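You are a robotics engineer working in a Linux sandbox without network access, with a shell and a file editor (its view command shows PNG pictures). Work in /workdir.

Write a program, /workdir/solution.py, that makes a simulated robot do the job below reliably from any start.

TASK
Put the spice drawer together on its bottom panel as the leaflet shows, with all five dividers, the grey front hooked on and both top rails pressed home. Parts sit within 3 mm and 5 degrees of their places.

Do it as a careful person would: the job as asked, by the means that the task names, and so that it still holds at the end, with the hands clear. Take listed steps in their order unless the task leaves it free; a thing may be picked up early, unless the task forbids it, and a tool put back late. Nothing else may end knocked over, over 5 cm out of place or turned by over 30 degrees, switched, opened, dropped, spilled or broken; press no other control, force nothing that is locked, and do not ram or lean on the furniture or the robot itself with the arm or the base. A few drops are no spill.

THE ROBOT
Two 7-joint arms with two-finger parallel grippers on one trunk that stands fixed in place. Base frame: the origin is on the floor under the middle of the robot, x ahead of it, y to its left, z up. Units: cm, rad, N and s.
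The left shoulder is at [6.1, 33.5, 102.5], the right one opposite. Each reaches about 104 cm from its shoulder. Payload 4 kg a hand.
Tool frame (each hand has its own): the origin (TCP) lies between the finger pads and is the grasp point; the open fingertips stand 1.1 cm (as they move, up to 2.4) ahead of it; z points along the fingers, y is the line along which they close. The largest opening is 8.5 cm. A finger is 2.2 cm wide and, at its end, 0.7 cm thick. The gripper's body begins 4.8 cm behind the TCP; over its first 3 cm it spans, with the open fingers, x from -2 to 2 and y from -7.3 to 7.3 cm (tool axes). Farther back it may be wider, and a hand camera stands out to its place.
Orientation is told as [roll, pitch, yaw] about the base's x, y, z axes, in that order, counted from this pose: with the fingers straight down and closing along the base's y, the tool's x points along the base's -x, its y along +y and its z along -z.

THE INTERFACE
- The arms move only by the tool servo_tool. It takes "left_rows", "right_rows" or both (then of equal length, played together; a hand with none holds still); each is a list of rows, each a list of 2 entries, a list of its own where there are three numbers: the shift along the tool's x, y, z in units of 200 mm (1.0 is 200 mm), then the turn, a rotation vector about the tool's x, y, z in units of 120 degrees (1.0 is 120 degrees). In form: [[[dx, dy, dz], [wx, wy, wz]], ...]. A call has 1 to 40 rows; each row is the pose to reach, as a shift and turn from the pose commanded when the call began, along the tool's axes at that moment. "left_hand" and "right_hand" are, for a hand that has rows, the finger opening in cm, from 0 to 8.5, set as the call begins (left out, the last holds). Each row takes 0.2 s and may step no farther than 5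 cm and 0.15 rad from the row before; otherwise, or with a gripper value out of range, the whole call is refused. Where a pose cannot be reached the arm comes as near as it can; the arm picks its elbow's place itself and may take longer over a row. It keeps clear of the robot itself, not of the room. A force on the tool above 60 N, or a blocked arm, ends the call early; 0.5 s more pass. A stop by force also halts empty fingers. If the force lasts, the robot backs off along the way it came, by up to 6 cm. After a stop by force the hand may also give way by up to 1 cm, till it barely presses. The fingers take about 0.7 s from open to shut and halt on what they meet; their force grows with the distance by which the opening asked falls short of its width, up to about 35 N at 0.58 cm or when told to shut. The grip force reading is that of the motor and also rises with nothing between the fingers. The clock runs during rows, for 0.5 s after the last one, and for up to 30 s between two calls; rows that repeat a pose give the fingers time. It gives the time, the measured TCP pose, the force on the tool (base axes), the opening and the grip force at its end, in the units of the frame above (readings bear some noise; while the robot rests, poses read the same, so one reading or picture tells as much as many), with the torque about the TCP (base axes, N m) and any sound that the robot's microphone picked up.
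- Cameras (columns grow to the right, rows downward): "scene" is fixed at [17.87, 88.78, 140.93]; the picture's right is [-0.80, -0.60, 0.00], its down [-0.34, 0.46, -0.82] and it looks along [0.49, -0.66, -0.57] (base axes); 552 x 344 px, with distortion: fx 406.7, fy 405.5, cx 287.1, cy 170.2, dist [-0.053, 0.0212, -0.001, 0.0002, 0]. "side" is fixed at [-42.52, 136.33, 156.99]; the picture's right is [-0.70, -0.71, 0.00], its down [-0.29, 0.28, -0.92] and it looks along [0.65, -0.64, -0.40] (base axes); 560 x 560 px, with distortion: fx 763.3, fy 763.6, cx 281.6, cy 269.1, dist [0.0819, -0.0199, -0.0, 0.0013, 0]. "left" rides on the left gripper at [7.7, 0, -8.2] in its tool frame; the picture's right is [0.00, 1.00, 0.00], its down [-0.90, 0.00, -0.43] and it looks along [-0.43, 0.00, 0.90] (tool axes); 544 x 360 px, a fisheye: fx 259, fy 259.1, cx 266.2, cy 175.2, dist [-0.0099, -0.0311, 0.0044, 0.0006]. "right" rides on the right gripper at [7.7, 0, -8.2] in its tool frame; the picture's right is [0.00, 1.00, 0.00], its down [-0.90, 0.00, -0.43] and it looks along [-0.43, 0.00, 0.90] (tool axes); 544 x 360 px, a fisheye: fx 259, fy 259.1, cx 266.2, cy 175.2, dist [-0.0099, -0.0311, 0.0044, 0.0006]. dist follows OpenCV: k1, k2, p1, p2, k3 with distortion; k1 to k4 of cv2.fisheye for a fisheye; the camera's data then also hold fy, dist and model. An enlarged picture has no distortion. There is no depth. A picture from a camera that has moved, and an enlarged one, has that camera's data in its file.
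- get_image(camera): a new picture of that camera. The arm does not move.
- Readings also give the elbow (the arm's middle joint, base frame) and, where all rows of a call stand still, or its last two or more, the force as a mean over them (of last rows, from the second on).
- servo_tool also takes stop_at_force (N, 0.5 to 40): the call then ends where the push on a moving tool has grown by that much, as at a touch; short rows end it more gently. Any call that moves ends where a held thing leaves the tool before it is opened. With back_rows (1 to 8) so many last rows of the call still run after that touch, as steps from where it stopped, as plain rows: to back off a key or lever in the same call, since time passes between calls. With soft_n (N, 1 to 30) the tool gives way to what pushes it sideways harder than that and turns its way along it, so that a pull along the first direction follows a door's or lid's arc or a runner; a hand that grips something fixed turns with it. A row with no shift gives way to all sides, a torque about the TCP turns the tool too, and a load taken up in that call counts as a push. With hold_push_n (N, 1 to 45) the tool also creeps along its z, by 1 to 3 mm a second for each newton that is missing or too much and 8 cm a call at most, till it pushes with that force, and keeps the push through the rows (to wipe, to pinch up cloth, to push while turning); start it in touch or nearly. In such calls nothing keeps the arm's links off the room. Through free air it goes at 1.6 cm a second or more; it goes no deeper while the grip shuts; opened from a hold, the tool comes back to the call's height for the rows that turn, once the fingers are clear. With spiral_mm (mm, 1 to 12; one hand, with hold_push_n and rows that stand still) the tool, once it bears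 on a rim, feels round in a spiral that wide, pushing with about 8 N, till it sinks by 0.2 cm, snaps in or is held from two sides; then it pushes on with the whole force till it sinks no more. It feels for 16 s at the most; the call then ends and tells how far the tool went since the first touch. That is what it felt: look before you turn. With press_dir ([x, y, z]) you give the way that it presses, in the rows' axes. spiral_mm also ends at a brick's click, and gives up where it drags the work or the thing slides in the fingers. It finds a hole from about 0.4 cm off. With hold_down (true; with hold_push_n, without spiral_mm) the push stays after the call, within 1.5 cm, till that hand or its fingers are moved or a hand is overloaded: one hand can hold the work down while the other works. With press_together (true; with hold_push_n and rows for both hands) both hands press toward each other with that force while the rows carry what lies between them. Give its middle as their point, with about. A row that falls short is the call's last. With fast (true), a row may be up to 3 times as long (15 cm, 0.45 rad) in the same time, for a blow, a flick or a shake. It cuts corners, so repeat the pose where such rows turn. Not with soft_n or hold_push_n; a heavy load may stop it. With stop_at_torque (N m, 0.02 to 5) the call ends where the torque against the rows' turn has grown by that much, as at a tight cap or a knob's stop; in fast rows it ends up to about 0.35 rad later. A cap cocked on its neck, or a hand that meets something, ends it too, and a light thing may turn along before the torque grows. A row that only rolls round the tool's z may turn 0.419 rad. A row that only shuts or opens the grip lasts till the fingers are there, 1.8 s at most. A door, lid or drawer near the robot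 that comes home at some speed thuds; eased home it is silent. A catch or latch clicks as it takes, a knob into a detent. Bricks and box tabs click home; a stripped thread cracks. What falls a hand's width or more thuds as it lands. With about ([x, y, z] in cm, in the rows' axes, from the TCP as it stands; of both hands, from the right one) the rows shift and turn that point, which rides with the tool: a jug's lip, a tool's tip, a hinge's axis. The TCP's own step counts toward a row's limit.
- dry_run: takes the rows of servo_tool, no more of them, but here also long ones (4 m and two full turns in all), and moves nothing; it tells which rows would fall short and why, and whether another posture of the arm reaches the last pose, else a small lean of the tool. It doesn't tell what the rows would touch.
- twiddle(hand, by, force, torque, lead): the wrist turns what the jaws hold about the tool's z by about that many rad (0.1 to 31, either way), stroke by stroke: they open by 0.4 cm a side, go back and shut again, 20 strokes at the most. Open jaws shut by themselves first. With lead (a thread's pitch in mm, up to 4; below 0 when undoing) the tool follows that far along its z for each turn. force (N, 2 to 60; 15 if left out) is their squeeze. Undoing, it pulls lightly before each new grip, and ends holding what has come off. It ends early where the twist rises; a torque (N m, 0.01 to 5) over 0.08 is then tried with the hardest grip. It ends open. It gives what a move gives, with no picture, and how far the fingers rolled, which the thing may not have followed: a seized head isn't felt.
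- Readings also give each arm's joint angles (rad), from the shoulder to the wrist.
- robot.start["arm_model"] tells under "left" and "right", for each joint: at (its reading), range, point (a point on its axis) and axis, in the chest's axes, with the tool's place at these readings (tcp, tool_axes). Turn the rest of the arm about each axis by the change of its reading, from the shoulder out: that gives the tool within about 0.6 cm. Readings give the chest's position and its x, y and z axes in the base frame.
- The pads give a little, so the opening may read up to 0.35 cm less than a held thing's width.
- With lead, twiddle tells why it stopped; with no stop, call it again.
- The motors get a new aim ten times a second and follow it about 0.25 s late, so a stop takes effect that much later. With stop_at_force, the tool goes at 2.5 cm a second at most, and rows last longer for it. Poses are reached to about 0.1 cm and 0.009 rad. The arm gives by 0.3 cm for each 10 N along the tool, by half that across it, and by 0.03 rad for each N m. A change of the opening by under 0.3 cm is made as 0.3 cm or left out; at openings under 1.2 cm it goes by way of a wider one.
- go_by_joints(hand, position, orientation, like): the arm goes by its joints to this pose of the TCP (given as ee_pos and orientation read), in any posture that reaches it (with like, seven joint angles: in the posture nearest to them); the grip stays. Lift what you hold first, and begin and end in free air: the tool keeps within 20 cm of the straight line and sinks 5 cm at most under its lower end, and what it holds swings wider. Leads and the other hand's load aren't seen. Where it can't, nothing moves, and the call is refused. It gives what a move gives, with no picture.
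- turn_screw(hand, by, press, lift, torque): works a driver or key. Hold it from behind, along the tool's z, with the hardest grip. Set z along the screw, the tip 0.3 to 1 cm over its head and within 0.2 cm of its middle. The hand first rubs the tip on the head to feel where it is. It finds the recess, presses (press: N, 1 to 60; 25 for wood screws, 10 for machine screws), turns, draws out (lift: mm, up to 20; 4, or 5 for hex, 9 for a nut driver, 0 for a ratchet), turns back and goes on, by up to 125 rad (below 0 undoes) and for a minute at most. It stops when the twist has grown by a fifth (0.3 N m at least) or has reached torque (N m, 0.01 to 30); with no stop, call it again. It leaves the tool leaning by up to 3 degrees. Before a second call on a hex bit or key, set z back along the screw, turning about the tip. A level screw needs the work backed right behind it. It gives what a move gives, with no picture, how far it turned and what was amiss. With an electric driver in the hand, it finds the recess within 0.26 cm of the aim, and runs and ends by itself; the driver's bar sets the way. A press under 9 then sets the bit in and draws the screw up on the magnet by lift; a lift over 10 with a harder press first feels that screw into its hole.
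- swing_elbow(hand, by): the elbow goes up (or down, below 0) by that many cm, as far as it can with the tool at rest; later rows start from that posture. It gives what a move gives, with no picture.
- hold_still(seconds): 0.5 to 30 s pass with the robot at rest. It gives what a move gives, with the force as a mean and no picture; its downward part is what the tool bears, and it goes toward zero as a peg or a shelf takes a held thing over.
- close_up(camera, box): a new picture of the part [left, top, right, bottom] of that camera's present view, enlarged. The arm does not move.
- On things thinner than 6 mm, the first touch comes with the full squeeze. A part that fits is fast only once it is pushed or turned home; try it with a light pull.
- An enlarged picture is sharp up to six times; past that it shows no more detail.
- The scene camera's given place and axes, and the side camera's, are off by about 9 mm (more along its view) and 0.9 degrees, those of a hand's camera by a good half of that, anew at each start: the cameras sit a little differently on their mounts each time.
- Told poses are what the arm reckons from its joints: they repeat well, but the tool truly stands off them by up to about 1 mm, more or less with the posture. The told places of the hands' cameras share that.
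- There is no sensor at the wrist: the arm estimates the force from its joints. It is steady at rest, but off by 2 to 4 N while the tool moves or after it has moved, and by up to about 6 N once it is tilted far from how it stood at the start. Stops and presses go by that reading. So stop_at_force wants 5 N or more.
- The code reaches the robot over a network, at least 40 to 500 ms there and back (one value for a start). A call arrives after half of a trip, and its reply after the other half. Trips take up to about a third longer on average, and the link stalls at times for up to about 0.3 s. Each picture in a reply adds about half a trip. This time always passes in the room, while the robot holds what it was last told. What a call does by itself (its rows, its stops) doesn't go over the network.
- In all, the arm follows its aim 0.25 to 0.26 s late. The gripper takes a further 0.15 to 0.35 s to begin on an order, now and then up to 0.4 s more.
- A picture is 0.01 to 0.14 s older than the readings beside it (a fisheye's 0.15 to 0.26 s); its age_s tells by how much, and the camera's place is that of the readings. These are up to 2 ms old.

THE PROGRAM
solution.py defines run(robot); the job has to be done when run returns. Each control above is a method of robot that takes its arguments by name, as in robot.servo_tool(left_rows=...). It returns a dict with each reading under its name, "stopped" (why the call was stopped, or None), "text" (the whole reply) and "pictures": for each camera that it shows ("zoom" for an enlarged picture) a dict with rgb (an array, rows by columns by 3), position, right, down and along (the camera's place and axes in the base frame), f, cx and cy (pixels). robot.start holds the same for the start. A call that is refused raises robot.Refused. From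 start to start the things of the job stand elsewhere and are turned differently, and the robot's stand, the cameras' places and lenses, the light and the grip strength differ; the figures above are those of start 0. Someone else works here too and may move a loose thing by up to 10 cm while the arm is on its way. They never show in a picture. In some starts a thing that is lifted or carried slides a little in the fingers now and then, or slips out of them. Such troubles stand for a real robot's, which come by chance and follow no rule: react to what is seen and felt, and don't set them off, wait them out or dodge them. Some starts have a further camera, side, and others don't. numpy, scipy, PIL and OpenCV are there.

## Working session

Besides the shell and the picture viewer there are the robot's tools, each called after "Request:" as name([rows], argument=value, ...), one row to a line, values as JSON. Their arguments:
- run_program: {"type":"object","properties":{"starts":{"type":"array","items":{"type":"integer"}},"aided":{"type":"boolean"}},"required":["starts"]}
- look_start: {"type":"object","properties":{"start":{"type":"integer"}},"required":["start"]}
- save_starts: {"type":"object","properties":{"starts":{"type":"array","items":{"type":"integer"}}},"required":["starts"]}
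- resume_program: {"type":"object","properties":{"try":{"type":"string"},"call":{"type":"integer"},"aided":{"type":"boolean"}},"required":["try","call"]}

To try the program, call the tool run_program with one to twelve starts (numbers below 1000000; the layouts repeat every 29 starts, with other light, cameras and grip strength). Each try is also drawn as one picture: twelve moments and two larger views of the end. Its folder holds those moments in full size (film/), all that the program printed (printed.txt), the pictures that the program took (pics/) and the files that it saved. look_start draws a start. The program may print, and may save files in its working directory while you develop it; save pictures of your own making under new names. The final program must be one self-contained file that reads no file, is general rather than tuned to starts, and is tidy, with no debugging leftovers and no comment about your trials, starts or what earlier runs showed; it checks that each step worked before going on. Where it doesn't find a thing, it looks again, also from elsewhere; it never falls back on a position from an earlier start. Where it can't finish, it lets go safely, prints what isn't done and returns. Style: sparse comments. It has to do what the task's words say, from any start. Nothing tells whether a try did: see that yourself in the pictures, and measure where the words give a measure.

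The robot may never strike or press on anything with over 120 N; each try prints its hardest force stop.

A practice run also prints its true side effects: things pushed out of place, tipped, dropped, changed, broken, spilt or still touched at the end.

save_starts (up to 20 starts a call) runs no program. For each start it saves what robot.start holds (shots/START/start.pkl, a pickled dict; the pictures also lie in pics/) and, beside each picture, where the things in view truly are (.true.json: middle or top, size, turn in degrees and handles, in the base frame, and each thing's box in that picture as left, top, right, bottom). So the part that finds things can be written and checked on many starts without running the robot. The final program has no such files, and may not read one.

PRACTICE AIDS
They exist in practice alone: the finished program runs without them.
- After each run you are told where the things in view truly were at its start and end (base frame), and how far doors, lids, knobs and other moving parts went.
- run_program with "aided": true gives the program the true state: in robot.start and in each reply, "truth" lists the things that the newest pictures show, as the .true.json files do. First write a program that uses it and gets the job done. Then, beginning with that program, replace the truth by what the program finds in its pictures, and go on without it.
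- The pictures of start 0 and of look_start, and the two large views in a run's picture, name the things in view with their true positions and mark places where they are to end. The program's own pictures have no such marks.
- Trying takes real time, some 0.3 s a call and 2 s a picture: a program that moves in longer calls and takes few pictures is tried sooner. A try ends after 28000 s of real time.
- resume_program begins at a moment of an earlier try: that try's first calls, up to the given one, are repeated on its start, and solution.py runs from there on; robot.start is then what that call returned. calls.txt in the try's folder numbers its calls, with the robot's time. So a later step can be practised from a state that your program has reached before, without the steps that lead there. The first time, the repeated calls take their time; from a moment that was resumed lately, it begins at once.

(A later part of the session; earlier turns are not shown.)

```bash
cd /workdir && cat src/e_find.py src/f_plan.py
```

```text
# Warmth (log of red over blue) and lightness of each part's top, counted from those of the bench.
TINT = {"panel": (0.3, 0.25), "side": (0.28, 0.27), "end": (0.28, 0.27), "dark": (0.56, -0.43),
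        "light": (0.57, 0.14), "rail": (0.6, -0.42), "front": (0.04, 0.24)}


def tints(view):
    logs = np.log(view.rgb + 8)
    both = np.dstack([logs[..., 0] - logs[..., 2], logs.mean(-1)])
    greyish = (both[..., 1] > 4.2) & (np.abs(both[..., 0]) < 0.2)
    return both - (np.median(both[greyish], 0) if greyish.mean() > 0.05 else np.float32([0, 5.1]))


def tint_match(both, glare, kind):
    """How like the part's colour each pixel is. Where the picture is overexposed, it may read too low."""
    off = (both - np.float32(TINT[kind])) / np.float32([0.17, 0.24])
    return np.exp(-0.5 * (np.where(glare[..., None], np.maximum(off, 0), off) ** 4).sum(-1))


def from_above(view, image, z, step, radius):
    """The image as it would look from above if all lay at height z, the part of it in sight, and its middle."""
    middle = view.T[:2, 3] + 6 * view.T[:2, 2] - 4 * view.T[:2, 1]
    ticks = np.arange(-round(radius / step), round(radius / step) + 1) * step
    grid = np.dstack([*np.meshgrid(middle[0] + ticks, middle[1] + ticks), np.full((len(ticks),) * 2, z)])
    few = grid[::4, ::4]
    seen = view.sees(few.reshape(-1, 3)).reshape(few.shape[:2]).astype(np.float32)
    return view.sample(image, view.project(grid)), cv2.resize(seen, grid.shape[:2]), middle


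def rectangles(view, kind, z, length, width, count):
    """Places (x, y, yaw) where the picture shows a level rectangle of this size and the part's tint at height z."""
    step = 0.2 if width < 10 else 0.4
    image, seen, middle = from_above(view, np.dstack([tints(view), view.rgb[..., 0]]), z, step, 38)
    image, glare = image[..., :2].copy(), image[..., 2] > 246
    dx, dy = (cv2.Sobel(image, cv2.CV_32F, *d) / 8 for d in ((1, 0), (0, 1)))
    power = (dx**2 + dy**2).sum(-1) + 0.025**2
    straight, diagonal = (dx**2 - dy**2).sum(-1) / power * seen, 2 * (dx * dy).sum(-1) / power * seen
    colour = tint_match(image, glare, kind) * seen + 0.5 * (1 - seen)
    size = image.shape[0]
    long, wide = round(length / step), max(1, round(width / step))
    a, b = round(length / 2 / step), width / 2 / step
    found = []
    for yaw in np.arange(0, math.pi, 0.03):
        turn = cv2.getRotationMatrix2D(((size - 1) / 2,) * 2, math.degrees(yaw), 1)
        across = cv2.warpAffine(straight * math.cos(2 * yaw) + diagonal * math.sin(2 * yaw), turn, (size, size))
        hidden = 0.35 * (1 - cv2.warpAffine(seen, turn, (size, size)))
        lines = np.maximum(-across, hidden)
        flanks = cv2.dilate(cv2.blur(lines, (long - 3, 1)), np.ones((2, 1)))
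        beyond = cv2.blur(lines, (round(1.2 / step), 1))
        tips = cv2.dilate(cv2.blur(np.maximum(across, hidden), (1, max(1, wide - 2))), np.ones((1, 3)))
        up, down, past = math.ceil(b), -math.floor(b), a + round(0.9 / step)
        score = np.minimum(np.roll(flanks, up, 0), np.roll(flanks, down, 0))
        score += 0.35 * (np.roll(tips, a, 1) + np.roll(tips, -a, 1))
        beyond = np.minimum(np.roll(beyond, round(b), 0), np.roll(beyond, -round(b), 0))
        score -= 0.15 * (np.roll(beyond, past, 1) + np.roll(beyond, -past, 1))
        score *= cv2.blur(cv2.warpAffine(colour, turn, (size, size)), (long - 3, max(1, wide - 2)))
        peaks = np.argwhere((score > 0.45) & (score == cv2.dilate(score, np.ones((5, 9)))))
        for row, column in peaks:
            place = apply(flat(*middle, 0, yaw), np.array([column - (size - 1) / 2, row - (size - 1) / 2, 0]) * step)
            found.append((score[row, column], place[0], place[1], yaw))
    kept = []
    for _, x, y, yaw in sorted(found, reverse=True):
        offsets = [apply(inv(flat(k[0], k[1], 0, k[2])), (x, y, 0)) for k in kept]
        if not any(abs(d[0]) < 1.2 and abs(d[1]) < 0.5 + width / 4 and abs(math.sin(yaw - k[2])) < 0.2
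                   for d, k in zip(offsets, kept)):
            kept.append((x, y, yaw))
        if len(kept) == count:
            break
    return kept


def top_only(shape, z):
    top = copy.copy(shape)
    keep = shape.points[:, 2] > z
    top.points, top.along, top.normals = shape.points[keep], shape.along[keep], shape.normals[keep]
    return top


def overlap(a, b):
    return (b.shape.distance(apply(inv(b.T) @ a.T, a.shape.points[::3])) < 0.15).mean() > 0.15


def standing(views, kind, floor, scene, count):
    """Upright parts of one kind with their undersides near the height floor, each with its score, best first."""
    shape = SHAPES[kind]
    outline = top_only(shape, HEIGHT[kind] - 0.8) if kind in ("side", "end", "dark", "light") else shape
    turns = {"side": (0, 2), "end": (0, 2), "front": (0, 2), "panel": (0, 1)}.get(kind, (0,))
    found = []
    for view in views:
        for x, y, yaw in rectangles(view, kind, floor + HEIGHT[kind], 2 * shape.hi[0], THICK[kind], count):
            for turn in turns:
                T = flat(x, y, floor, yaw + turn * math.pi / 2)
                if any(np.abs(twist(inv(T) @ b.T) * [1, 2, 0, 0, 0, 10]).max() < 0.5 for _, b in found):
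                    continue
                body = Body(outline, [Node(T, (0.4, 0.3, 0.7 if kind == "panel" else 0.1, 0, 0, 0.02))], kind)
                near = [v for v in views if v is view or np.linalg.norm(v.T[:2, 3] - (x, y)) < 26]
                fit(near, [body], scene, widths=(0.5, 0.25, 0.1, 0.05) if kind == "panel" else (0.2, 0.1, 0.05))
                found.append((support(near, [body], scene), body))
                body.shape = shape
    return sorted(found, key=lambda f: -f[0])


class Overhead:
    """A view redrawn as from straight above, where straight edges are straight; and the ends of the long ones."""
    STEP, RADIUS = 0.1, 30

    def __init__(self, view, z):
        image, seen, middle = from_above(view, np.log(view.rgb + 8), z, self.STEP, self.RADIUS)
        self.eye, self.corner = view.T[:3, 3], np.r_[middle - self.RADIUS, z]
        slope = cv2.Sobel(image, cv2.CV_32F, 1, 0) + 1j * cv2.Sobel(image, cv2.CV_32F, 0, 1)
        self.field = (slope**2).sum(-1) / ((np.abs(slope) ** 2).sum(-1) + 0.1) * seen
        shades = [np.clip(120 * (image[..., k] - 3.5), 0, 255).astype(np.uint8) for k in (0, 2)]
        ends = np.concatenate([cv2.createLineSegmentDetector().detect(s)[0] for s in shades]).reshape(-1, 2, 2)
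        ends = self.corner + np.pad(ends * self.STEP, ((0, 0), (0, 0), (0, 1)))
        self.ends = ends[np.linalg.norm(ends[:, 1] - ends[:, 0], axis=1) > 4]

    def pixels(self, P):
        way = P - self.eye
        xy = (self.eye - self.corner)[:2] + way[..., :2] * (self.corner[2] - self.eye[2]) / way[..., 2:]
        return xy @ (1, 1j) / self.STEP

    def strength(self, P, along):
        """How clearly the picture shows an edge through each point in its direction, from -1 to 1."""
        at = self.pixels(P)
        rows, columns = (np.clip(v.round(), 0, len(self.field) - 1).astype(int) for v in (at.imag, at.real))
        return -(self.field[rows, columns] * np.exp(-2j * np.angle(self.pixels(P + 0.1 * along) - at))).real


def loose_edges(overheads, scene, low, high):
    """The ends of straight edges that all views agree on, between two heights and off the known bodies; best first."""
    lines = []
    for a, b in itertools.permutations(overheads, 2):
        planes = np.cross(b.ends[:, 0] - b.eye, b.ends[:, 1] - b.eye)
        reach = (planes @ (b.eye - a.eye)) / ((a.ends - a.eye) @ planes.T + 1e-9)
        ends = (a.eye + (a.ends - a.eye)[:, None] * reach.transpose(0, 2, 1)[..., None]).reshape(-1, 2, 3)
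        level = np.abs(unit(ends[:, 1] - ends[:, 0])[:, 2]) < 0.6
        lines.append(ends[level & (ends[..., 2].min(1) > low) & (ends[..., 2].max(1) < high)])
    lines = np.concatenate(lines)
    P = np.linspace(lines[:, 0], lines[:, 1], 12, axis=1)
    way = lines[:, 1] - lines[:, 0]
    clear = np.mean([o.strength(P, unit(way)[:, None]) for o in overheads], (0, 2))
    kept = []
    for k in np.argsort(-(clear - 0.3) * np.linalg.norm(way, axis=1) ** 0.5)[:3000]:
        if clear[k] > 0.4 and all(b.shape.distance(apply(inv(b.T), P[k])).mean() > 0.35 for b in scene) and all(
                np.linalg.norm(np.cross(lines[k] - p, unit(q - p)), axis=1).max() > 0.4 for p, q in kept):
            kept.append(lines[k])
            yield lines[k]


def boards_along(overheads, shape, line, lengthwise):
    """The likeliest pose of a plain board that has the line as one of its long edges."""
    x = unit(line[1] - line[0]) * np.sign((line[1] - line[0]) @ lengthwise)
    y = unit(np.cross((0, 0, 1), x))
    slack = max(shape.hi[0] - np.linalg.norm(line[1] - line[0]) / 2, 0) + 0.6
    rolls = np.array([frame(line.mean(0), np.c_[x, y, np.cross(x, y)]) @ pose(rotvec=(roll, 0, 0)) @ pose((0, s, 0))
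                      for roll in np.arange(0, 2 * math.pi, 0.06) for s in (shape.lo[1], shape.hi[1])])

    def scores(T, axis):
        some, total, count = shape.along[:, axis] > 0, 0, 1e-6
        P, D, N0, N1 = (v[some] @ T[:, :3, :3].transpose(0, 2, 1)
                        for v in (shape.points, shape.along, *shape.normals.transpose(1, 0, 2)))
        P = P + T[:, None, :3, 3]
        for o in overheads:
            seen = np.maximum(*((N * unit(o.eye - P)).sum(-1) for N in (N0, N1))) > 0.1
            total, count = total + (o.strength(P, D) * seen).sum(1), count + seen.sum(1)
        return total / count

    T = np.array([T @ pose((s, 0, 0)) for T in rolls[np.argsort(-scores(rolls, 0))[:24]]
                  for s in np.arange(-slack, slack, 0.2)])
    score = scores(T, 0) + 0.7 * scores(T, 2) + 0.2 * scores(T, 1)
    return score.max(), T[score.argmax()]


def fallen(views, kind, scene, near):
    """The pose of a board that was dropped at the pose near and may lie any way up, or None."""
    shape, t = SHAPES[kind], THICK[kind] / 2
    plain = Shape([span(around(0, shape.hi[0]), (-t, t), (0, HEIGHT[kind]))], step=1.2)
    core = [(x, 0, z) for x in np.linspace(-10, 10, 21) for z in (0.5, 2.5, 4.5)]
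    overheads = [Overhead(view, BENCH + 4) for view in views]
    lines = itertools.islice(loose_edges(overheads, scene, BENCH - 0.3, BENCH + 16), 40)
    guesses = sorted((boards_along(overheads, plain, line, near[:3, 0]) for line in lines), key=lambda g: -g[0])
    fits = []
    for (_, T), turn in itertools.product(guesses[:10], (0, math.pi)):
        body = Body(shape, [Node(T @ pose((0, 0, HEIGHT[kind] * bool(turn)), (turn, 0, 0)), (0.3, 0.3, 0.3, 0.1, 0.03, 0.03))])
        fit(views, [body], scene)
        P = apply(body.T, core)
        depth = np.min([P[:, 2] - BENCH] + [b.shape.distance(apply(inv(b.T), P)) for b in scene], 0)
        score = support(views, [body], scene)
        if (depth < 0).mean() < 0.1:
            fits.append(((score - 0.5) * sum(e.n for e in read_edges(views, [body], scene, 0.25)), score, body.T))
    DEBUG.append((guesses, fits))
    _, score, T = max(fits + [(0, 0, None)], key=lambda f: f[0])
    return T if score > 0.7 else None


QUARTER = math.pi / 2
# The height of the bench, and the y at which a higher one adjoins it.
BENCH, BENCH_END = 74.0, -45.0
# Places on the panel, in the order of the leaflet. The front takes either of its two.
SEATS = {
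    "side": [flat(0, s * SIDE_Y, PANEL_TOP, (1 + s) * QUARTER) for s in SIGNS],
    "end": [flat(s * END_X, 0, PANEL_TOP, s * QUARTER) for s in SIGNS],
    "dark": [flat(0, y, PANEL_TOP) for y in DARK_Y],
    "light": [flat(x, 0, PANEL_TOP, QUARTER) for x in LIGHT_X],
    "front": [flat(s * FRONT_X, 0, 0.25, s * QUARTER) for s in SIGNS],
    "rail": [flat(0, s * SIDE_Y, PANEL_TOP + WALL) for s in SIGNS],
}
COUNT = {"side": 2, "end": 2, "dark": 2, "light": 3, "front": 1, "rail": 2}
# How far above its seat a part first meets the others, and which of them guide it.
ENTRY = {"side": 1.2, "end": 5.6, "dark": 5.6, "light": 5.6, "front": 1.4, "rail": 0.8}
GUIDE = {"side": None, "end": "side", "dark": "end", "light": "side", "front": "end", "rail": "side"}
RACKED, RACK_FLOOR, RACK_TOP = ("side", "end", "dark", "light"), 0.8, 2.2
RACK = Shape([], [span((-12.5, 12.5), (-1.9, 1.9), (0, RACK_TOP))])
TRUNK = Shape([], [span((-20, 14), (-24, 24), (0, 125))])

Move = collections.namedtuple("Move", "cost arm part goal grasp")


def hand_pose(p, heading, tilt):
    """The fingers point down and, by tilt, toward the heading; the camera rides on that side."""
    c, s = math.cos(tilt), math.sin(tilt)
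    return flat(*p, heading) @ frame((0, 0, 0), np.array([[c, 0, s], [0, -1, 0], [s, 0, -c]]))


@functools.cache
def grasps(arm, kind):
    """Costs and tool poses of the grasps on a part's upper edge. The camera should see the part's far end."""
    costs, poses = [], []
    for s, tilt, ahead in itertools.product(SIGNS, (0.4, 0.55, 0.7, 0.85), (0,) if kind == "light" else (-2.5, 0, 2.5)):
        z = HEIGHT[kind] + 0.7 * (kind == "front")
        if kind == "rail":
            z = 0.2 + fingertip(THICK[kind]) * math.cos(tilt) + 1.1 * math.sin(tilt)
        G = hand_pose((s * (ahead - 1.3 * math.sin(tilt)), 0, z), (1 - s) * QUARTER, tilt)
        row = arm.lens.pixels(apply(inv(G @ arm.told_mount), (s * SHAPES[kind].hi[0], 0, HEIGHT[kind])))[1]
        costs.append(10 * (tilt - 0.6) ** 2 + 0.3 * abs(ahead) + np.clip((14 - row) / 6, 0, 5))
        poses.append(G)
    return np.array(costs), np.array(poses)


def strain(arm, T, rise):
    """What it costs the arm to work between each of the poses T and a pose above it."""
    way = T[:, :3, :3] @ arm.kin.wrist + T[:, :3, 3] - arm.kin.shoulder
    low, high = np.linalg.norm(way, axis=1), np.linalg.norm(way + (0, 0, rise), axis=1)
    stretch = np.maximum(low, high)
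    turn = np.arccos(np.clip((unit(T[:, :2, 0]) * unit(way[:, :2])).sum(1), -1, 1))
    cost = np.maximum(stretch - 64, 0) ** 2 / 30 + np.maximum(stretch - 69.5, 0) ** 2 + np.maximum(turn - 1.5, 0) ** 2
    return np.where((stretch > MAX_STRETCH) | (low < MIN_STRETCH), np.inf, cost)


def moves(arms, part, goal):
    """For each arm and each way round that the part fits: the arm, the goal, and the costs and poses of the grasps."""
    for arm in arms:
        costs, G = grasps(arm, part.kind)
        costs = costs + strain(arm, part.T @ G, 4) / 3
        for bad in arm.bad_grasps:
            costs = costs + 2 * ((np.abs(part.T @ G - bad) * (1, 1, 1, 0.02)).max((1, 2)) < 0.07)
        for turn in (0, math.pi) if part.kind in ("dark", "light", "rail") else (0,):
            turned = goal @ flat(0, 0, 0, turn)
            yield arm, turned, costs + strain(arm, turned @ G, ENTRY[part.kind] + 0.6), G


def best_move(arms, part, goal):
    """The easiest way for one arm to take the part and set it at the goal, or None."""
    options = [Move(cost, arm, part, turned, G) for arm, turned, costs, poses in moves(arms, part, goal)
               for cost, G in zip(costs, poses) if cost < math.inf]
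    for move in sorted(options, key=lambda m: m.cost)[:30]:
        poses = [part.T, raised(part.T, 4), move.goal, raised(move.goal, ENTRY[part.kind] + 0.6)]
        if all(move.arm.kin.posture(T @ move.grasp) is not None for T in poses):
            return move
    return None


def share_out(arms, parts, goals):
    """Moves that take the parts to the goals, as many as can be and the hardest first."""
    table = [[best_move(arms, part, goal) for goal in goals] for part in parts]
    plans = [[table[i][j] for i, j in zip(some, order) if table[i][j]]
             for some in itertools.combinations(range(len(parts)), min(len(parts), len(goals)))
             for order in itertools.permutations(range(len(goals)), len(some))]
    return sorted(min(plans, key=lambda plan: (-len(plan), sum(m.cost for m in plan))), key=lambda m: -m.cost)


def watch_poses(arm, q, shape, T):
    """Where the other hand's camera sees a part at T from the side, clear of this arm in posture q; best first."""
    free, busy, points = arm.other, arm.kin.skeleton(q), apply(T, shape.points[::2])
    hand, fingers = Body(gripper_shape(1, whole=True), [Node(arm.kin.forward(q)[0])]), gripper_shape(8.5)
    options = []
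    for angle, distance, height, turn in itertools.product(
            np.arange(-0.25, 1.3, 0.25), (27, 34, 42), (BENCH + 17, BENCH + 26), (0, QUARTER, -QUARTER)):
        heading = (angle - QUARTER) * np.sign(free.kin.shoulder[1])
        lean = math.atan(distance / (height + 7 - T[2, 3])) - (0.55 if turn else 0.1)
        W = flat(*T[:2, 3], height, heading) @ pose((-distance, 0, 0), (0, -lean, 0)) @ hand_pose((0, 0, 0), turn, 0.25)
        if MIN_STRETCH + 2 < free.kin.stretch(W) < EASY_STRETCH:
            view = View(free.lens.picture, [Node(W), free.mount], [hand, Body(fingers, [Node(W)])])
            broadside = min(abs(unit(view.T[:3, 3] - T[:3, 3]) @ T[:3, 1]), 0.6)
            options.append((view.sees(points, border=20).mean() + broadside - distance / 200 - abs(yaw_of(W)) / 12, W))
    for _, W in sorted(options, key=lambda o: -o[0]):
        posture = free.kin.posture(W)
        if posture is not None:
            links = free.kin.skeleton(posture)
            if np.linalg.norm(links[:, None] - busy, axis=-1).min() > 19 and TRUNK.distance(links[8:]).min() > 9:
                yield W


def room(shape, T, obstacles):
    """The least gap between the lower edges of a shape at T and the obstacles."""
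    P = apply(T, shape.points[shape.points[:, 2] < 0.1][::2] + (0, 0, 1))
    return min([b.shape.distance(apply(inv(b.T), P)).min() for b in obstacles], default=9.0)


def finger_room(part, G, obstacles):
    """The least gap between the obstacles and the faces of a part where the grasp G holds it."""
    pads = itertools.product((-1.2, 0, 1.2), around(0, THICK[part.kind] / 2), (0, fingertip(THICK[part.kind])))
    P = apply(part.T @ G, list(pads))
    return min([b.shape.distance(apply(inv(b.T), P)).min() for b in obstacles], default=9.0)


def working_place(arms, T, parts, seats, obstacles):
    """Where to slide the panel so that the parts can be brought to their seats and the front has room."""

    def effort(kind, goal):
        costs = [c.min() for part in parts if part.kind == kind for _, _, c, _ in moves(arms, part, goal)]
        crowding = max(1.2 - room(SHAPES[kind], goal, obstacles), 0) if kind == "front" else 0
        return min(costs + [30]) + 12 * crowding if costs else 0

    def cost(shift):
        there = pose(shift) @ T
        gaps = [room(SHAPES["panel"], pose(t * np.array(shift)) @ T, obstacles) for t in (0, 0.33, 0.67, 1)]
        work = sum((min if kind == "front" else max)(effort(kind, there @ seat) for seat in free)
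                   for kind, free in seats.items() if free)
        return work + 15 * max(min(1.2, gaps[0]) - min(gaps), 0) + 0.7 * np.linalg.norm(shift) + any(shift)

    return pose(min(itertools.product(range(0, -15, -1), range(-5, 6), (0,)), key=cost)) @ T
```

```bash
cd /workdir && cat src/c_vision.py; cat dev/dbg.py
```

```text
class Node:
    """A rigid transform, and how far it may lie from its first value (per axis; 0 fixes the axis)."""

    def __init__(self, T, sigma=(0,) * 6):
        self.T = np.array(T)
        self.loosen(sigma)

    def loosen(self, sigma):
        self.prior, self.sigma = self.T.copy(), np.array(sigma, float)


class Chained:
    chain = ()

    @property
    def T(self):
        T = np.eye(4)
        for node in self.chain:
            T = T @ node.T
        return T


class Body(Chained):
    def __init__(self, shape, chain, kind=None):
        self.shape, self.chain, self.kind = shape, list(chain), kind
        self.home, self.first_hold, self.seat = None, None, None


def camera_pose(picture):
    axes = np.array([picture["right"], picture["down"], picture["along"]]).T
    return frame(picture["position"], Rotation.from_matrix(axes).as_matrix())


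class View(Chained):
    def __init__(self, picture, chain, screens=()):
        self.picture, self.chain, self.screens = picture, list(chain), list(screens)
        self.rgb = np.asarray(picture["rgb"], np.float32)
        self.size = np.array(self.rgb.shape[1::-1])

    def pixels(self, P):
        """Pixels of points given in the camera's own axes."""
        p = self.picture
        k = p.get("dist")
        if p.get("model") == "fisheye":
            r = np.hypot(P[..., 0], P[..., 1]) + 1e-9
            a = np.minimum(np.arctan2(r, P[..., 2]), 1.5)
            xy = P[..., :2] * (a * (1 + k[0] * a**2 + k[1] * a**4 + k[2] * a**6 + k[3] * a**8) / r)[..., None]
        else:
            xy = P[..., :2] / np.maximum(P[..., 2:], 1e-3)
            if k is not None:
                r2 = np.minimum((xy**2).sum(-1, keepdims=True), 1.5)
                xy = xy * (1 + k[0] * r2 + k[1] * r2**2)
        return xy * [p["f"], p.get("fy", p["f"])] + [p["cx"], p["cy"]]

    def project(self, P):
        return self.pixels(apply(inv(self.T), P))

    def sees(self, P, bodies=(), border=3):
        T = self.T
        local = apply(inv(T), P)
        uv = self.pixels(local)
        ok = (uv > border).all(1) & (uv < self.size - 1 - border).all(1) & (unit(local)[:, 2] > 0.5)
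        for body in list(bodies) + self.screens:
            back = inv(body.T)
            ok[ok] = ~body.shape.hits(apply(back, T[:3, 3]), apply(back, P[ok]))
        return ok

    def sample(self, image, uv):
        uv = uv.astype(np.float32)
        return cv2.remap(image, uv[..., 0], uv[..., 1], cv2.INTER_LINEAR, borderMode=cv2.BORDER_REPLICATE)


class Edges:
    """The visible edge points of a body in a view, with the picture's contrast across each of them."""
    HALF = 24

    def __init__(self, view, body, scene, reach):
        self.view, self.body = view, body
        shape, T, C = body.shape, body.T, view.T
        P, normals = apply(T, shape.points), shape.normals @ T[:3, :3].T
        facing = np.einsum("ijk,ik->ij", normals, unit(C[:3, 3] - P))
        ok = facing.max(1) > 0.12
        ok[ok] = view.sees(P[ok] + 0.03 * normals[ok].sum(1), scene)
        D = shape.along @ T[:3, :3].T
        tangent = view.project(P + D / 2) - view.project(P - D / 2)
        scale = view.picture["f"] / np.linalg.norm(P - C[:3, 3], axis=1)
        length = np.linalg.norm(tangent, axis=1)
        ok &= length > 0.2 * scale * np.linalg.norm(D, axis=1)
        self.index = np.flatnonzero(ok)
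        self.n = len(self.index)
        if not self.n:
            return
        self.local, self.scale, self.facing, tangent = shape.points[ok], scale[ok], facing[ok], tangent[ok]
        self.uv = view.project(P[ok])
        self.normal = unit(tangent[:, ::-1] * [-1, 1])
        self.pitch = max(0.5, reach * np.median(self.scale) / self.HALF)
        offsets = np.arange(-self.HALF - 1, self.HALF + 2) * self.pitch
        line = self.uv[:, None] + offsets[:, None] * self.normal[:, None]
        image = cv2.GaussianBlur(view.rgb, (0, 0), max(0.7, 0.7 * self.pitch))
        profile = sum(view.sample(image, line + t * tangent[:, None]) for t in np.linspace(-0.4, 0.4, 5)) / 5
        slope = (profile[:, 2:] - profile[:, :-2]) * max(1, 1 / self.pitch)
        grey = slope.mean(-1, keepdims=True)
        c = np.sqrt(grey[..., 0] ** 2 + 3 * ((slope - grey) ** 2).sum(-1))
        contrast = c[:, 1:-1] / (profile[:, 2:-2].mean(-1) + 25)
        peak = (c[:, 1:-1] >= c[:, :-2]) & (c[:, 1:-1] > c[:, 2:]) & (contrast > 0.025)
        bend = np.minimum(c[:, :-2] - 2 * c[:, 1:-1] + c[:, 2:], -1e-6)
        self.peak_at = offsets[2:-2] + self.pitch * np.clip(0.5 * (c[:, :-2] - c[:, 2:]) / bend, -0.5, 0.5)
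        self.peak = np.where(peak, contrast / (contrast + 0.12), 0)

    def shift(self):
        """How far each point has moved across its edge since the contrast was read (px)."""
        return ((self.view.project(apply(self.body.T, self.local)) - self.uv) * self.normal).sum(1)

    def jacobians(self):
        view = self.view
        P = apply(self.body.T, self.local)
        uv = view.project(P)
        pull = np.stack([((view.project(P + 0.01 * e) - uv) * self.normal).sum(1) / 0.01 for e in np.eye(3)], 1)
        found = {}
        for chain, sign in ((self.body.chain, 1), (view.chain, -1)):
            T = np.eye(4)
            for node in chain:
                T = T @ node.T
                if node.sigma.any():
                    g = sign * pull @ T[:3, :3]
                    found[node] = found.get(node, 0) + np.c_[g, np.cross(apply(inv(T), P), g)]
        return found

    def match(self, width):
        """Distance to the likeliest contrast peak (px) and its weight, for a tolerance in cm."""
        miss = self.peak_at - self.shift()[:, None]
        tolerance = np.maximum(width * self.scale, 0.8)[:, None]
        like = self.peak * np.exp(-0.5 * (miss / tolerance) ** 2)
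        best = like.argmax(1)[:, None]
        return np.take_along_axis(miss, best, 1)[:, 0], np.take_along_axis(like, best, 1)[:, 0]


def read_edges(views, bodies, scene, reach):
    scene = list(dict.fromkeys(list(bodies) + list(scene)))
    found = (Edges(v, b, scene, reach) for v in views for b in bodies)
    return [e for e in found if e.n]


def fit(views, bodies, scene=(), widths=(0.2, 0.1, 0.05, 0.035)):
    """Moves all loose nodes until the bodies' edges lie on the pictures' edges. Returns the nodes' covariances."""
    covariance = {}
    for width in widths:
        edges = read_edges(views, bodies, scene, 3.5 * width)
        nodes = list(dict.fromkeys(n for x in list(views) + list(bodies) for n in x.chain if n.sigma.any()))
        if not nodes:
            break
        slot = {node: slice(6 * i, 6 * i + 6) for i, node in enumerate(nodes)}
        stiffness = np.concatenate([np.maximum(n.sigma, 1e-6) ** -2.0 for n in nodes])
        rows = []
        for e in edges:
            J = np.zeros((e.n, 6 * len(nodes)))
            for node, block in e.jacobians().items():
                J[:, slot[node]] = block
            rows.append(J)
        for _ in range(5):
            H = np.diag(stiffness)
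            g = -stiffness * np.concatenate([twist(inv(n.prior) @ n.T) for n in nodes])
            for e, J in zip(edges, rows):
                miss, weight = e.match(width)
                weight = weight / (1.0 + (0.04 * e.scale) ** 2)
                H += J.T @ (J * weight[:, None])
                g += J.T @ (weight * miss)
            step = np.linalg.solve(H, g)
            for node in nodes:
                node.T = node.T @ pose(step[slot[node]][:3], step[slot[node]][3:])
        full = np.linalg.inv(H)
        covariance = {node: full[slot[node], slot[node]] for node in nodes}
    return covariance


def support(views, bodies, scene=(), width=0.05):
    """The share of the bodies' visible edges that lie on contrast peaks; each axis of a body counts alike."""
    edges = read_edges(views, bodies, scene, 0.25)
    if sum(e.n for e in edges) < 12:
        return 0.0
    like = np.minimum(np.concatenate([e.match(width)[1] for e in edges]) / 0.4, 1)
    axis = np.concatenate([e.body.shape.along[e.index].argmax(1) for e in edges])
    counts = np.bincount(axis, minlength=3)
    weights = np.minimum(counts, 8) * [1, 1, 0.5]
    return float(np.bincount(axis, like, 3) / np.maximum(counts, 1) @ weights / weights.sum())


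# ---------------- development only ----------------
import pickle, time, traceback, os, sys
np.set_printoptions(precision=3, suppress=True, linewidth=220, legacy='1.25')
_KIND = {'drawer bottom': 'panel', 'drawer side': 'side', 'drawer end': 'end', 'dark divider': 'dark', 'light divider': 'light', 'walnut top rail': 'rail', 'grey shaker front': 'front'}
_OUT = [sys.stdout]
def log(*a):
    print(*a, file=_OUT[0], flush=True)

def _pack(reply):
    r = dict(reply)
    r['pictures'] = {k: {**p, 'rgb': cv2.imencode('.png', np.asarray(p['rgb'], np.uint8), [cv2.IMWRITE_PNG_COMPRESSION, 1])[1]} for k, p in (reply.get('pictures') or {}).items()}
    return r

def _unpack(r):
    r = dict(r)
    r['pictures'] = {k: {**p, 'rgb': cv2.imdecode(p['rgb'], 1)} for k, p in r['pictures'].items()}
    return r

def read_log(path):
    out = []
    with open(path, 'rb') as f:
        while True:
            try: out.append(pickle.load(f))
            except (EOFError, pickle.UnpicklingError): return out

class EndOfLog(BaseException):
    pass

class Recorder:
    def __init__(self, robot, replay=None, upto=10**9, record=True):
        self.robot, self.n = robot, 0
        self.Refused = robot.Refused if robot else type('Refused', (Exception,), {})
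        self.past = read_log(replay)[:upto + 1] if replay else []
        self.start = _unpack(self.past[0][2]) if replay else robot.start
        self.file = open('log.pkl', 'wb') if record else None
        self.truth = []
        self.write('start', {}, self.start)
    def write(self, name, args, reply):
        if self.file:
            pickle.dump((name, args, _pack(reply) if isinstance(reply, dict) else reply), self.file); self.file.flush()
        if isinstance(reply, dict):
            self.t = reply.get('t', getattr(self, 't', 0))
            if reply.get('truth') and reply.get('pictures'): self.truth = reply['truth']
            heard = [l for l in reply['text'].splitlines() if l.startswith('heard') or l.startswith(('left hand', 'right hand'))]
            if heard or (reply['stopped'] and 'as much as was asked' not in reply['stopped']):
                log(f"    !! call {self.n} {name}: {reply['stopped']} {heard}")
    def __getattr__(self, name):
        def call(**args):
            self.n += 1
            if self.n < len(self.past):
                was, _, reply = self.past[self.n]
                if was != name: raise EndOfLog(f'replay diverged at {self.n}: {was} vs {name}')
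                reply = _unpack(reply) if isinstance(reply, dict) else reply
            elif self.robot is None:
                raise EndOfLog('end of log')
            else:
                try: reply = getattr(self.robot, name)(**args)
                except self.Refused as e: reply = str(e)
            self.write(name, args, reply)
            if isinstance(reply, str):
                log('    !! refused', name, reply); raise self.Refused(reply)
            return reply
        return call

def _desc(a):
    if isinstance(a, Arm): return a.hand
    if isinstance(a, Body): return f"{a.kind}@{a.T[:3, 3].round(2)}/{math.degrees(yaw_of(a.T)):.1f}"
    if isinstance(a, Move): return f"{a.arm.hand} {_desc(a.part)} -> {_desc(a.goal)} cost {a.cost:.1f} G {a.grasp[:3, 3].round(1)} tilt {math.acos(-a.grasp[2, 2]):.2f}"
    if isinstance(a, np.ndarray) and a.shape == (4, 4): return f"{a[:3, 3].round(2)}/{math.degrees(yaw_of(a)):.1f}"
    if isinstance(a, (list, tuple)): return '(' + ','.join(_desc(x) for x in a) + ')'
    if isinstance(a, View): return 'view'
    if callable(a): return a.__name__
    if isinstance(a, float): return f'{a:.3f}'
    return str(a)

def _trace(cls, name, extra=None, before=False):
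    f = getattr(cls, name, None)
    if f is None: return
    def g(self, *a, **k):
        R = self.arms[0].robot
        n0 = R.n
        head = f"{name}({', '.join(_desc(x) for x in a)})"
        if before: log(f"[{R.n} t={R.t:.0f}] {head} ...")
        try:
            r = f(self, *a, **k)
        except Trouble as e:
            log(f"  [{n0}-{R.n}] {head} RAISED {type(e).__name__}: {e}"); raise
        if not before or r is not None or extra:
            log(f"  [{n0}-{R.n}] {head} -> {_desc(r)} {extra(self, *a) if extra else ''}")
        return r
    setattr(cls, name, g)

def _true(job, kinds=None, near=None):
    out = []
    for t in job.arms[0].robot.truth:
        k = _KIND.get(t['name'])
        if k and (kinds is None or k in kinds) and (near is None or np.hypot(*(np.array(t['centre'][:2]) - near[:2])) < 2.5):
            out.append(f"{k}{t['centre']}/{t['yaw']:.0f}/t{t['tilt']}/z{t['foot_top_z']}")
    return ' '.join(out)

MM = np.array([10, 10, 10, 1000, 1000, 1000])
def _hold(job, arm, *a):
    p = arm.load
    return f"hold {(twist(inv(p.first_hold) @ arm.hold) * MM).round(1)} base {(twist(inv(job.base.prior) @ job.base.T) * MM)[[0,1,2,5]].round(1)}"
def _state(job, arm, *a):
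    return f"F {arm.read('ft_force')} M {arm.read('torque')} w {arm.opening}"

_trace(Job, 'fit_next', before=True)
_trace(Job, 'make_room', before=True)
_trace(Job, 'put_back', before=True)
_trace(Job, 'find_drawer', lambda j: f"{_desc(j.panel)} true {_true(j, ['panel'])}")
_trace(Job, 'calibrate', lambda j, a: f"{twist(inv(a.told_mount) @ a.mount.T)} {_desc(j.panel)}")
_trace(Job, 'view_of')
_trace(Job, 'plan')
_trace(Job, 'confirm', lambda j, p, v: f"{_desc(p)} {support([v], [p], j.scene):.2f} true {_true(j, [p.kind], p.T[:3, 3])}")
_trace(Job, 'take', _state)
_trace(Job, 'sight', _hold)
_trace(Job, 'settle', lambda j, a, g: (twist(inv(g) @ a.T @ a.load.chain[1].T) * MM).round(1))
_trace(Job, 'sink', lambda j, a, g, *r: f"miss {(twist(inv(g) @ a.T @ a.hold) * MM).round(1)} " + _state(j, a))
_trace(Job, 'enter', lambda j, a, s: f"miss {(twist(inv(j.target(a.load.kind, s)) @ a.T @ a.hold) * MM).round(1)} " + _state(j, a))
_trace(Job, 'slide')
_trace(Job, 'measure_hold', lambda j, a, v: f"{[round(support([x], [a.load], j.scene), 2) for x in v]} {a.load.T[:3, 3].round(2)} true {_true(j, [a.load.kind], a.load.T[:3, 3])}")
_trace(Job, 'recover')
_trace(Job, 'locate')
_trace(Job, 'push', _state)
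_trace(Job, 'check', lambda j, a, p, *r: f"{(twist(inv(j.base.T @ p.seat) @ p.T) * MM).round(1)} true {_true(j, [p.kind], p.T[:3, 3])} {_true(j, ['panel'])}")
_search = Job.search
def _logged_search(self, kinds, *a):
    had = list(self.loose)
    try: _search(self, kinds, *a)
    finally:
        if had != self.loose: log('  found', _desc([b for b in self.loose if b not in had]))
Job.search = _logged_search
_standing = standing
def standing(views, kind, *a):
    r = _standing(views, kind, *a)
    log('      cand', kind, ' '.join(f"{s:.2f}@{b.T[0,3]:.0f},{b.T[1,3]:.0f}/{math.degrees(yaw_of(b.T)):.0f}" for s, b in r[:6]))
    return r

_run = run
RESUME = None
def run(robot):
    _OUT[0] = open('trace.txt', 'w')
    R = Recorder(robot, *(RESUME or ()))
    try: _run(R)
    except Exception: log(traceback.format_exc()); print(traceback.format_exc()[-600:])
    print('calls', R.n, 't', R.t)
```

```bash
cd /workdir && sed -n '102,$p' src/e_find.py > dev/wip_fallen.py && cp dev/src_024/e_find.py src/e_find.py && diff -r src dev/src_024 && dev/build.sh dev/dbg.py
```

```text
1517 solution.py
```

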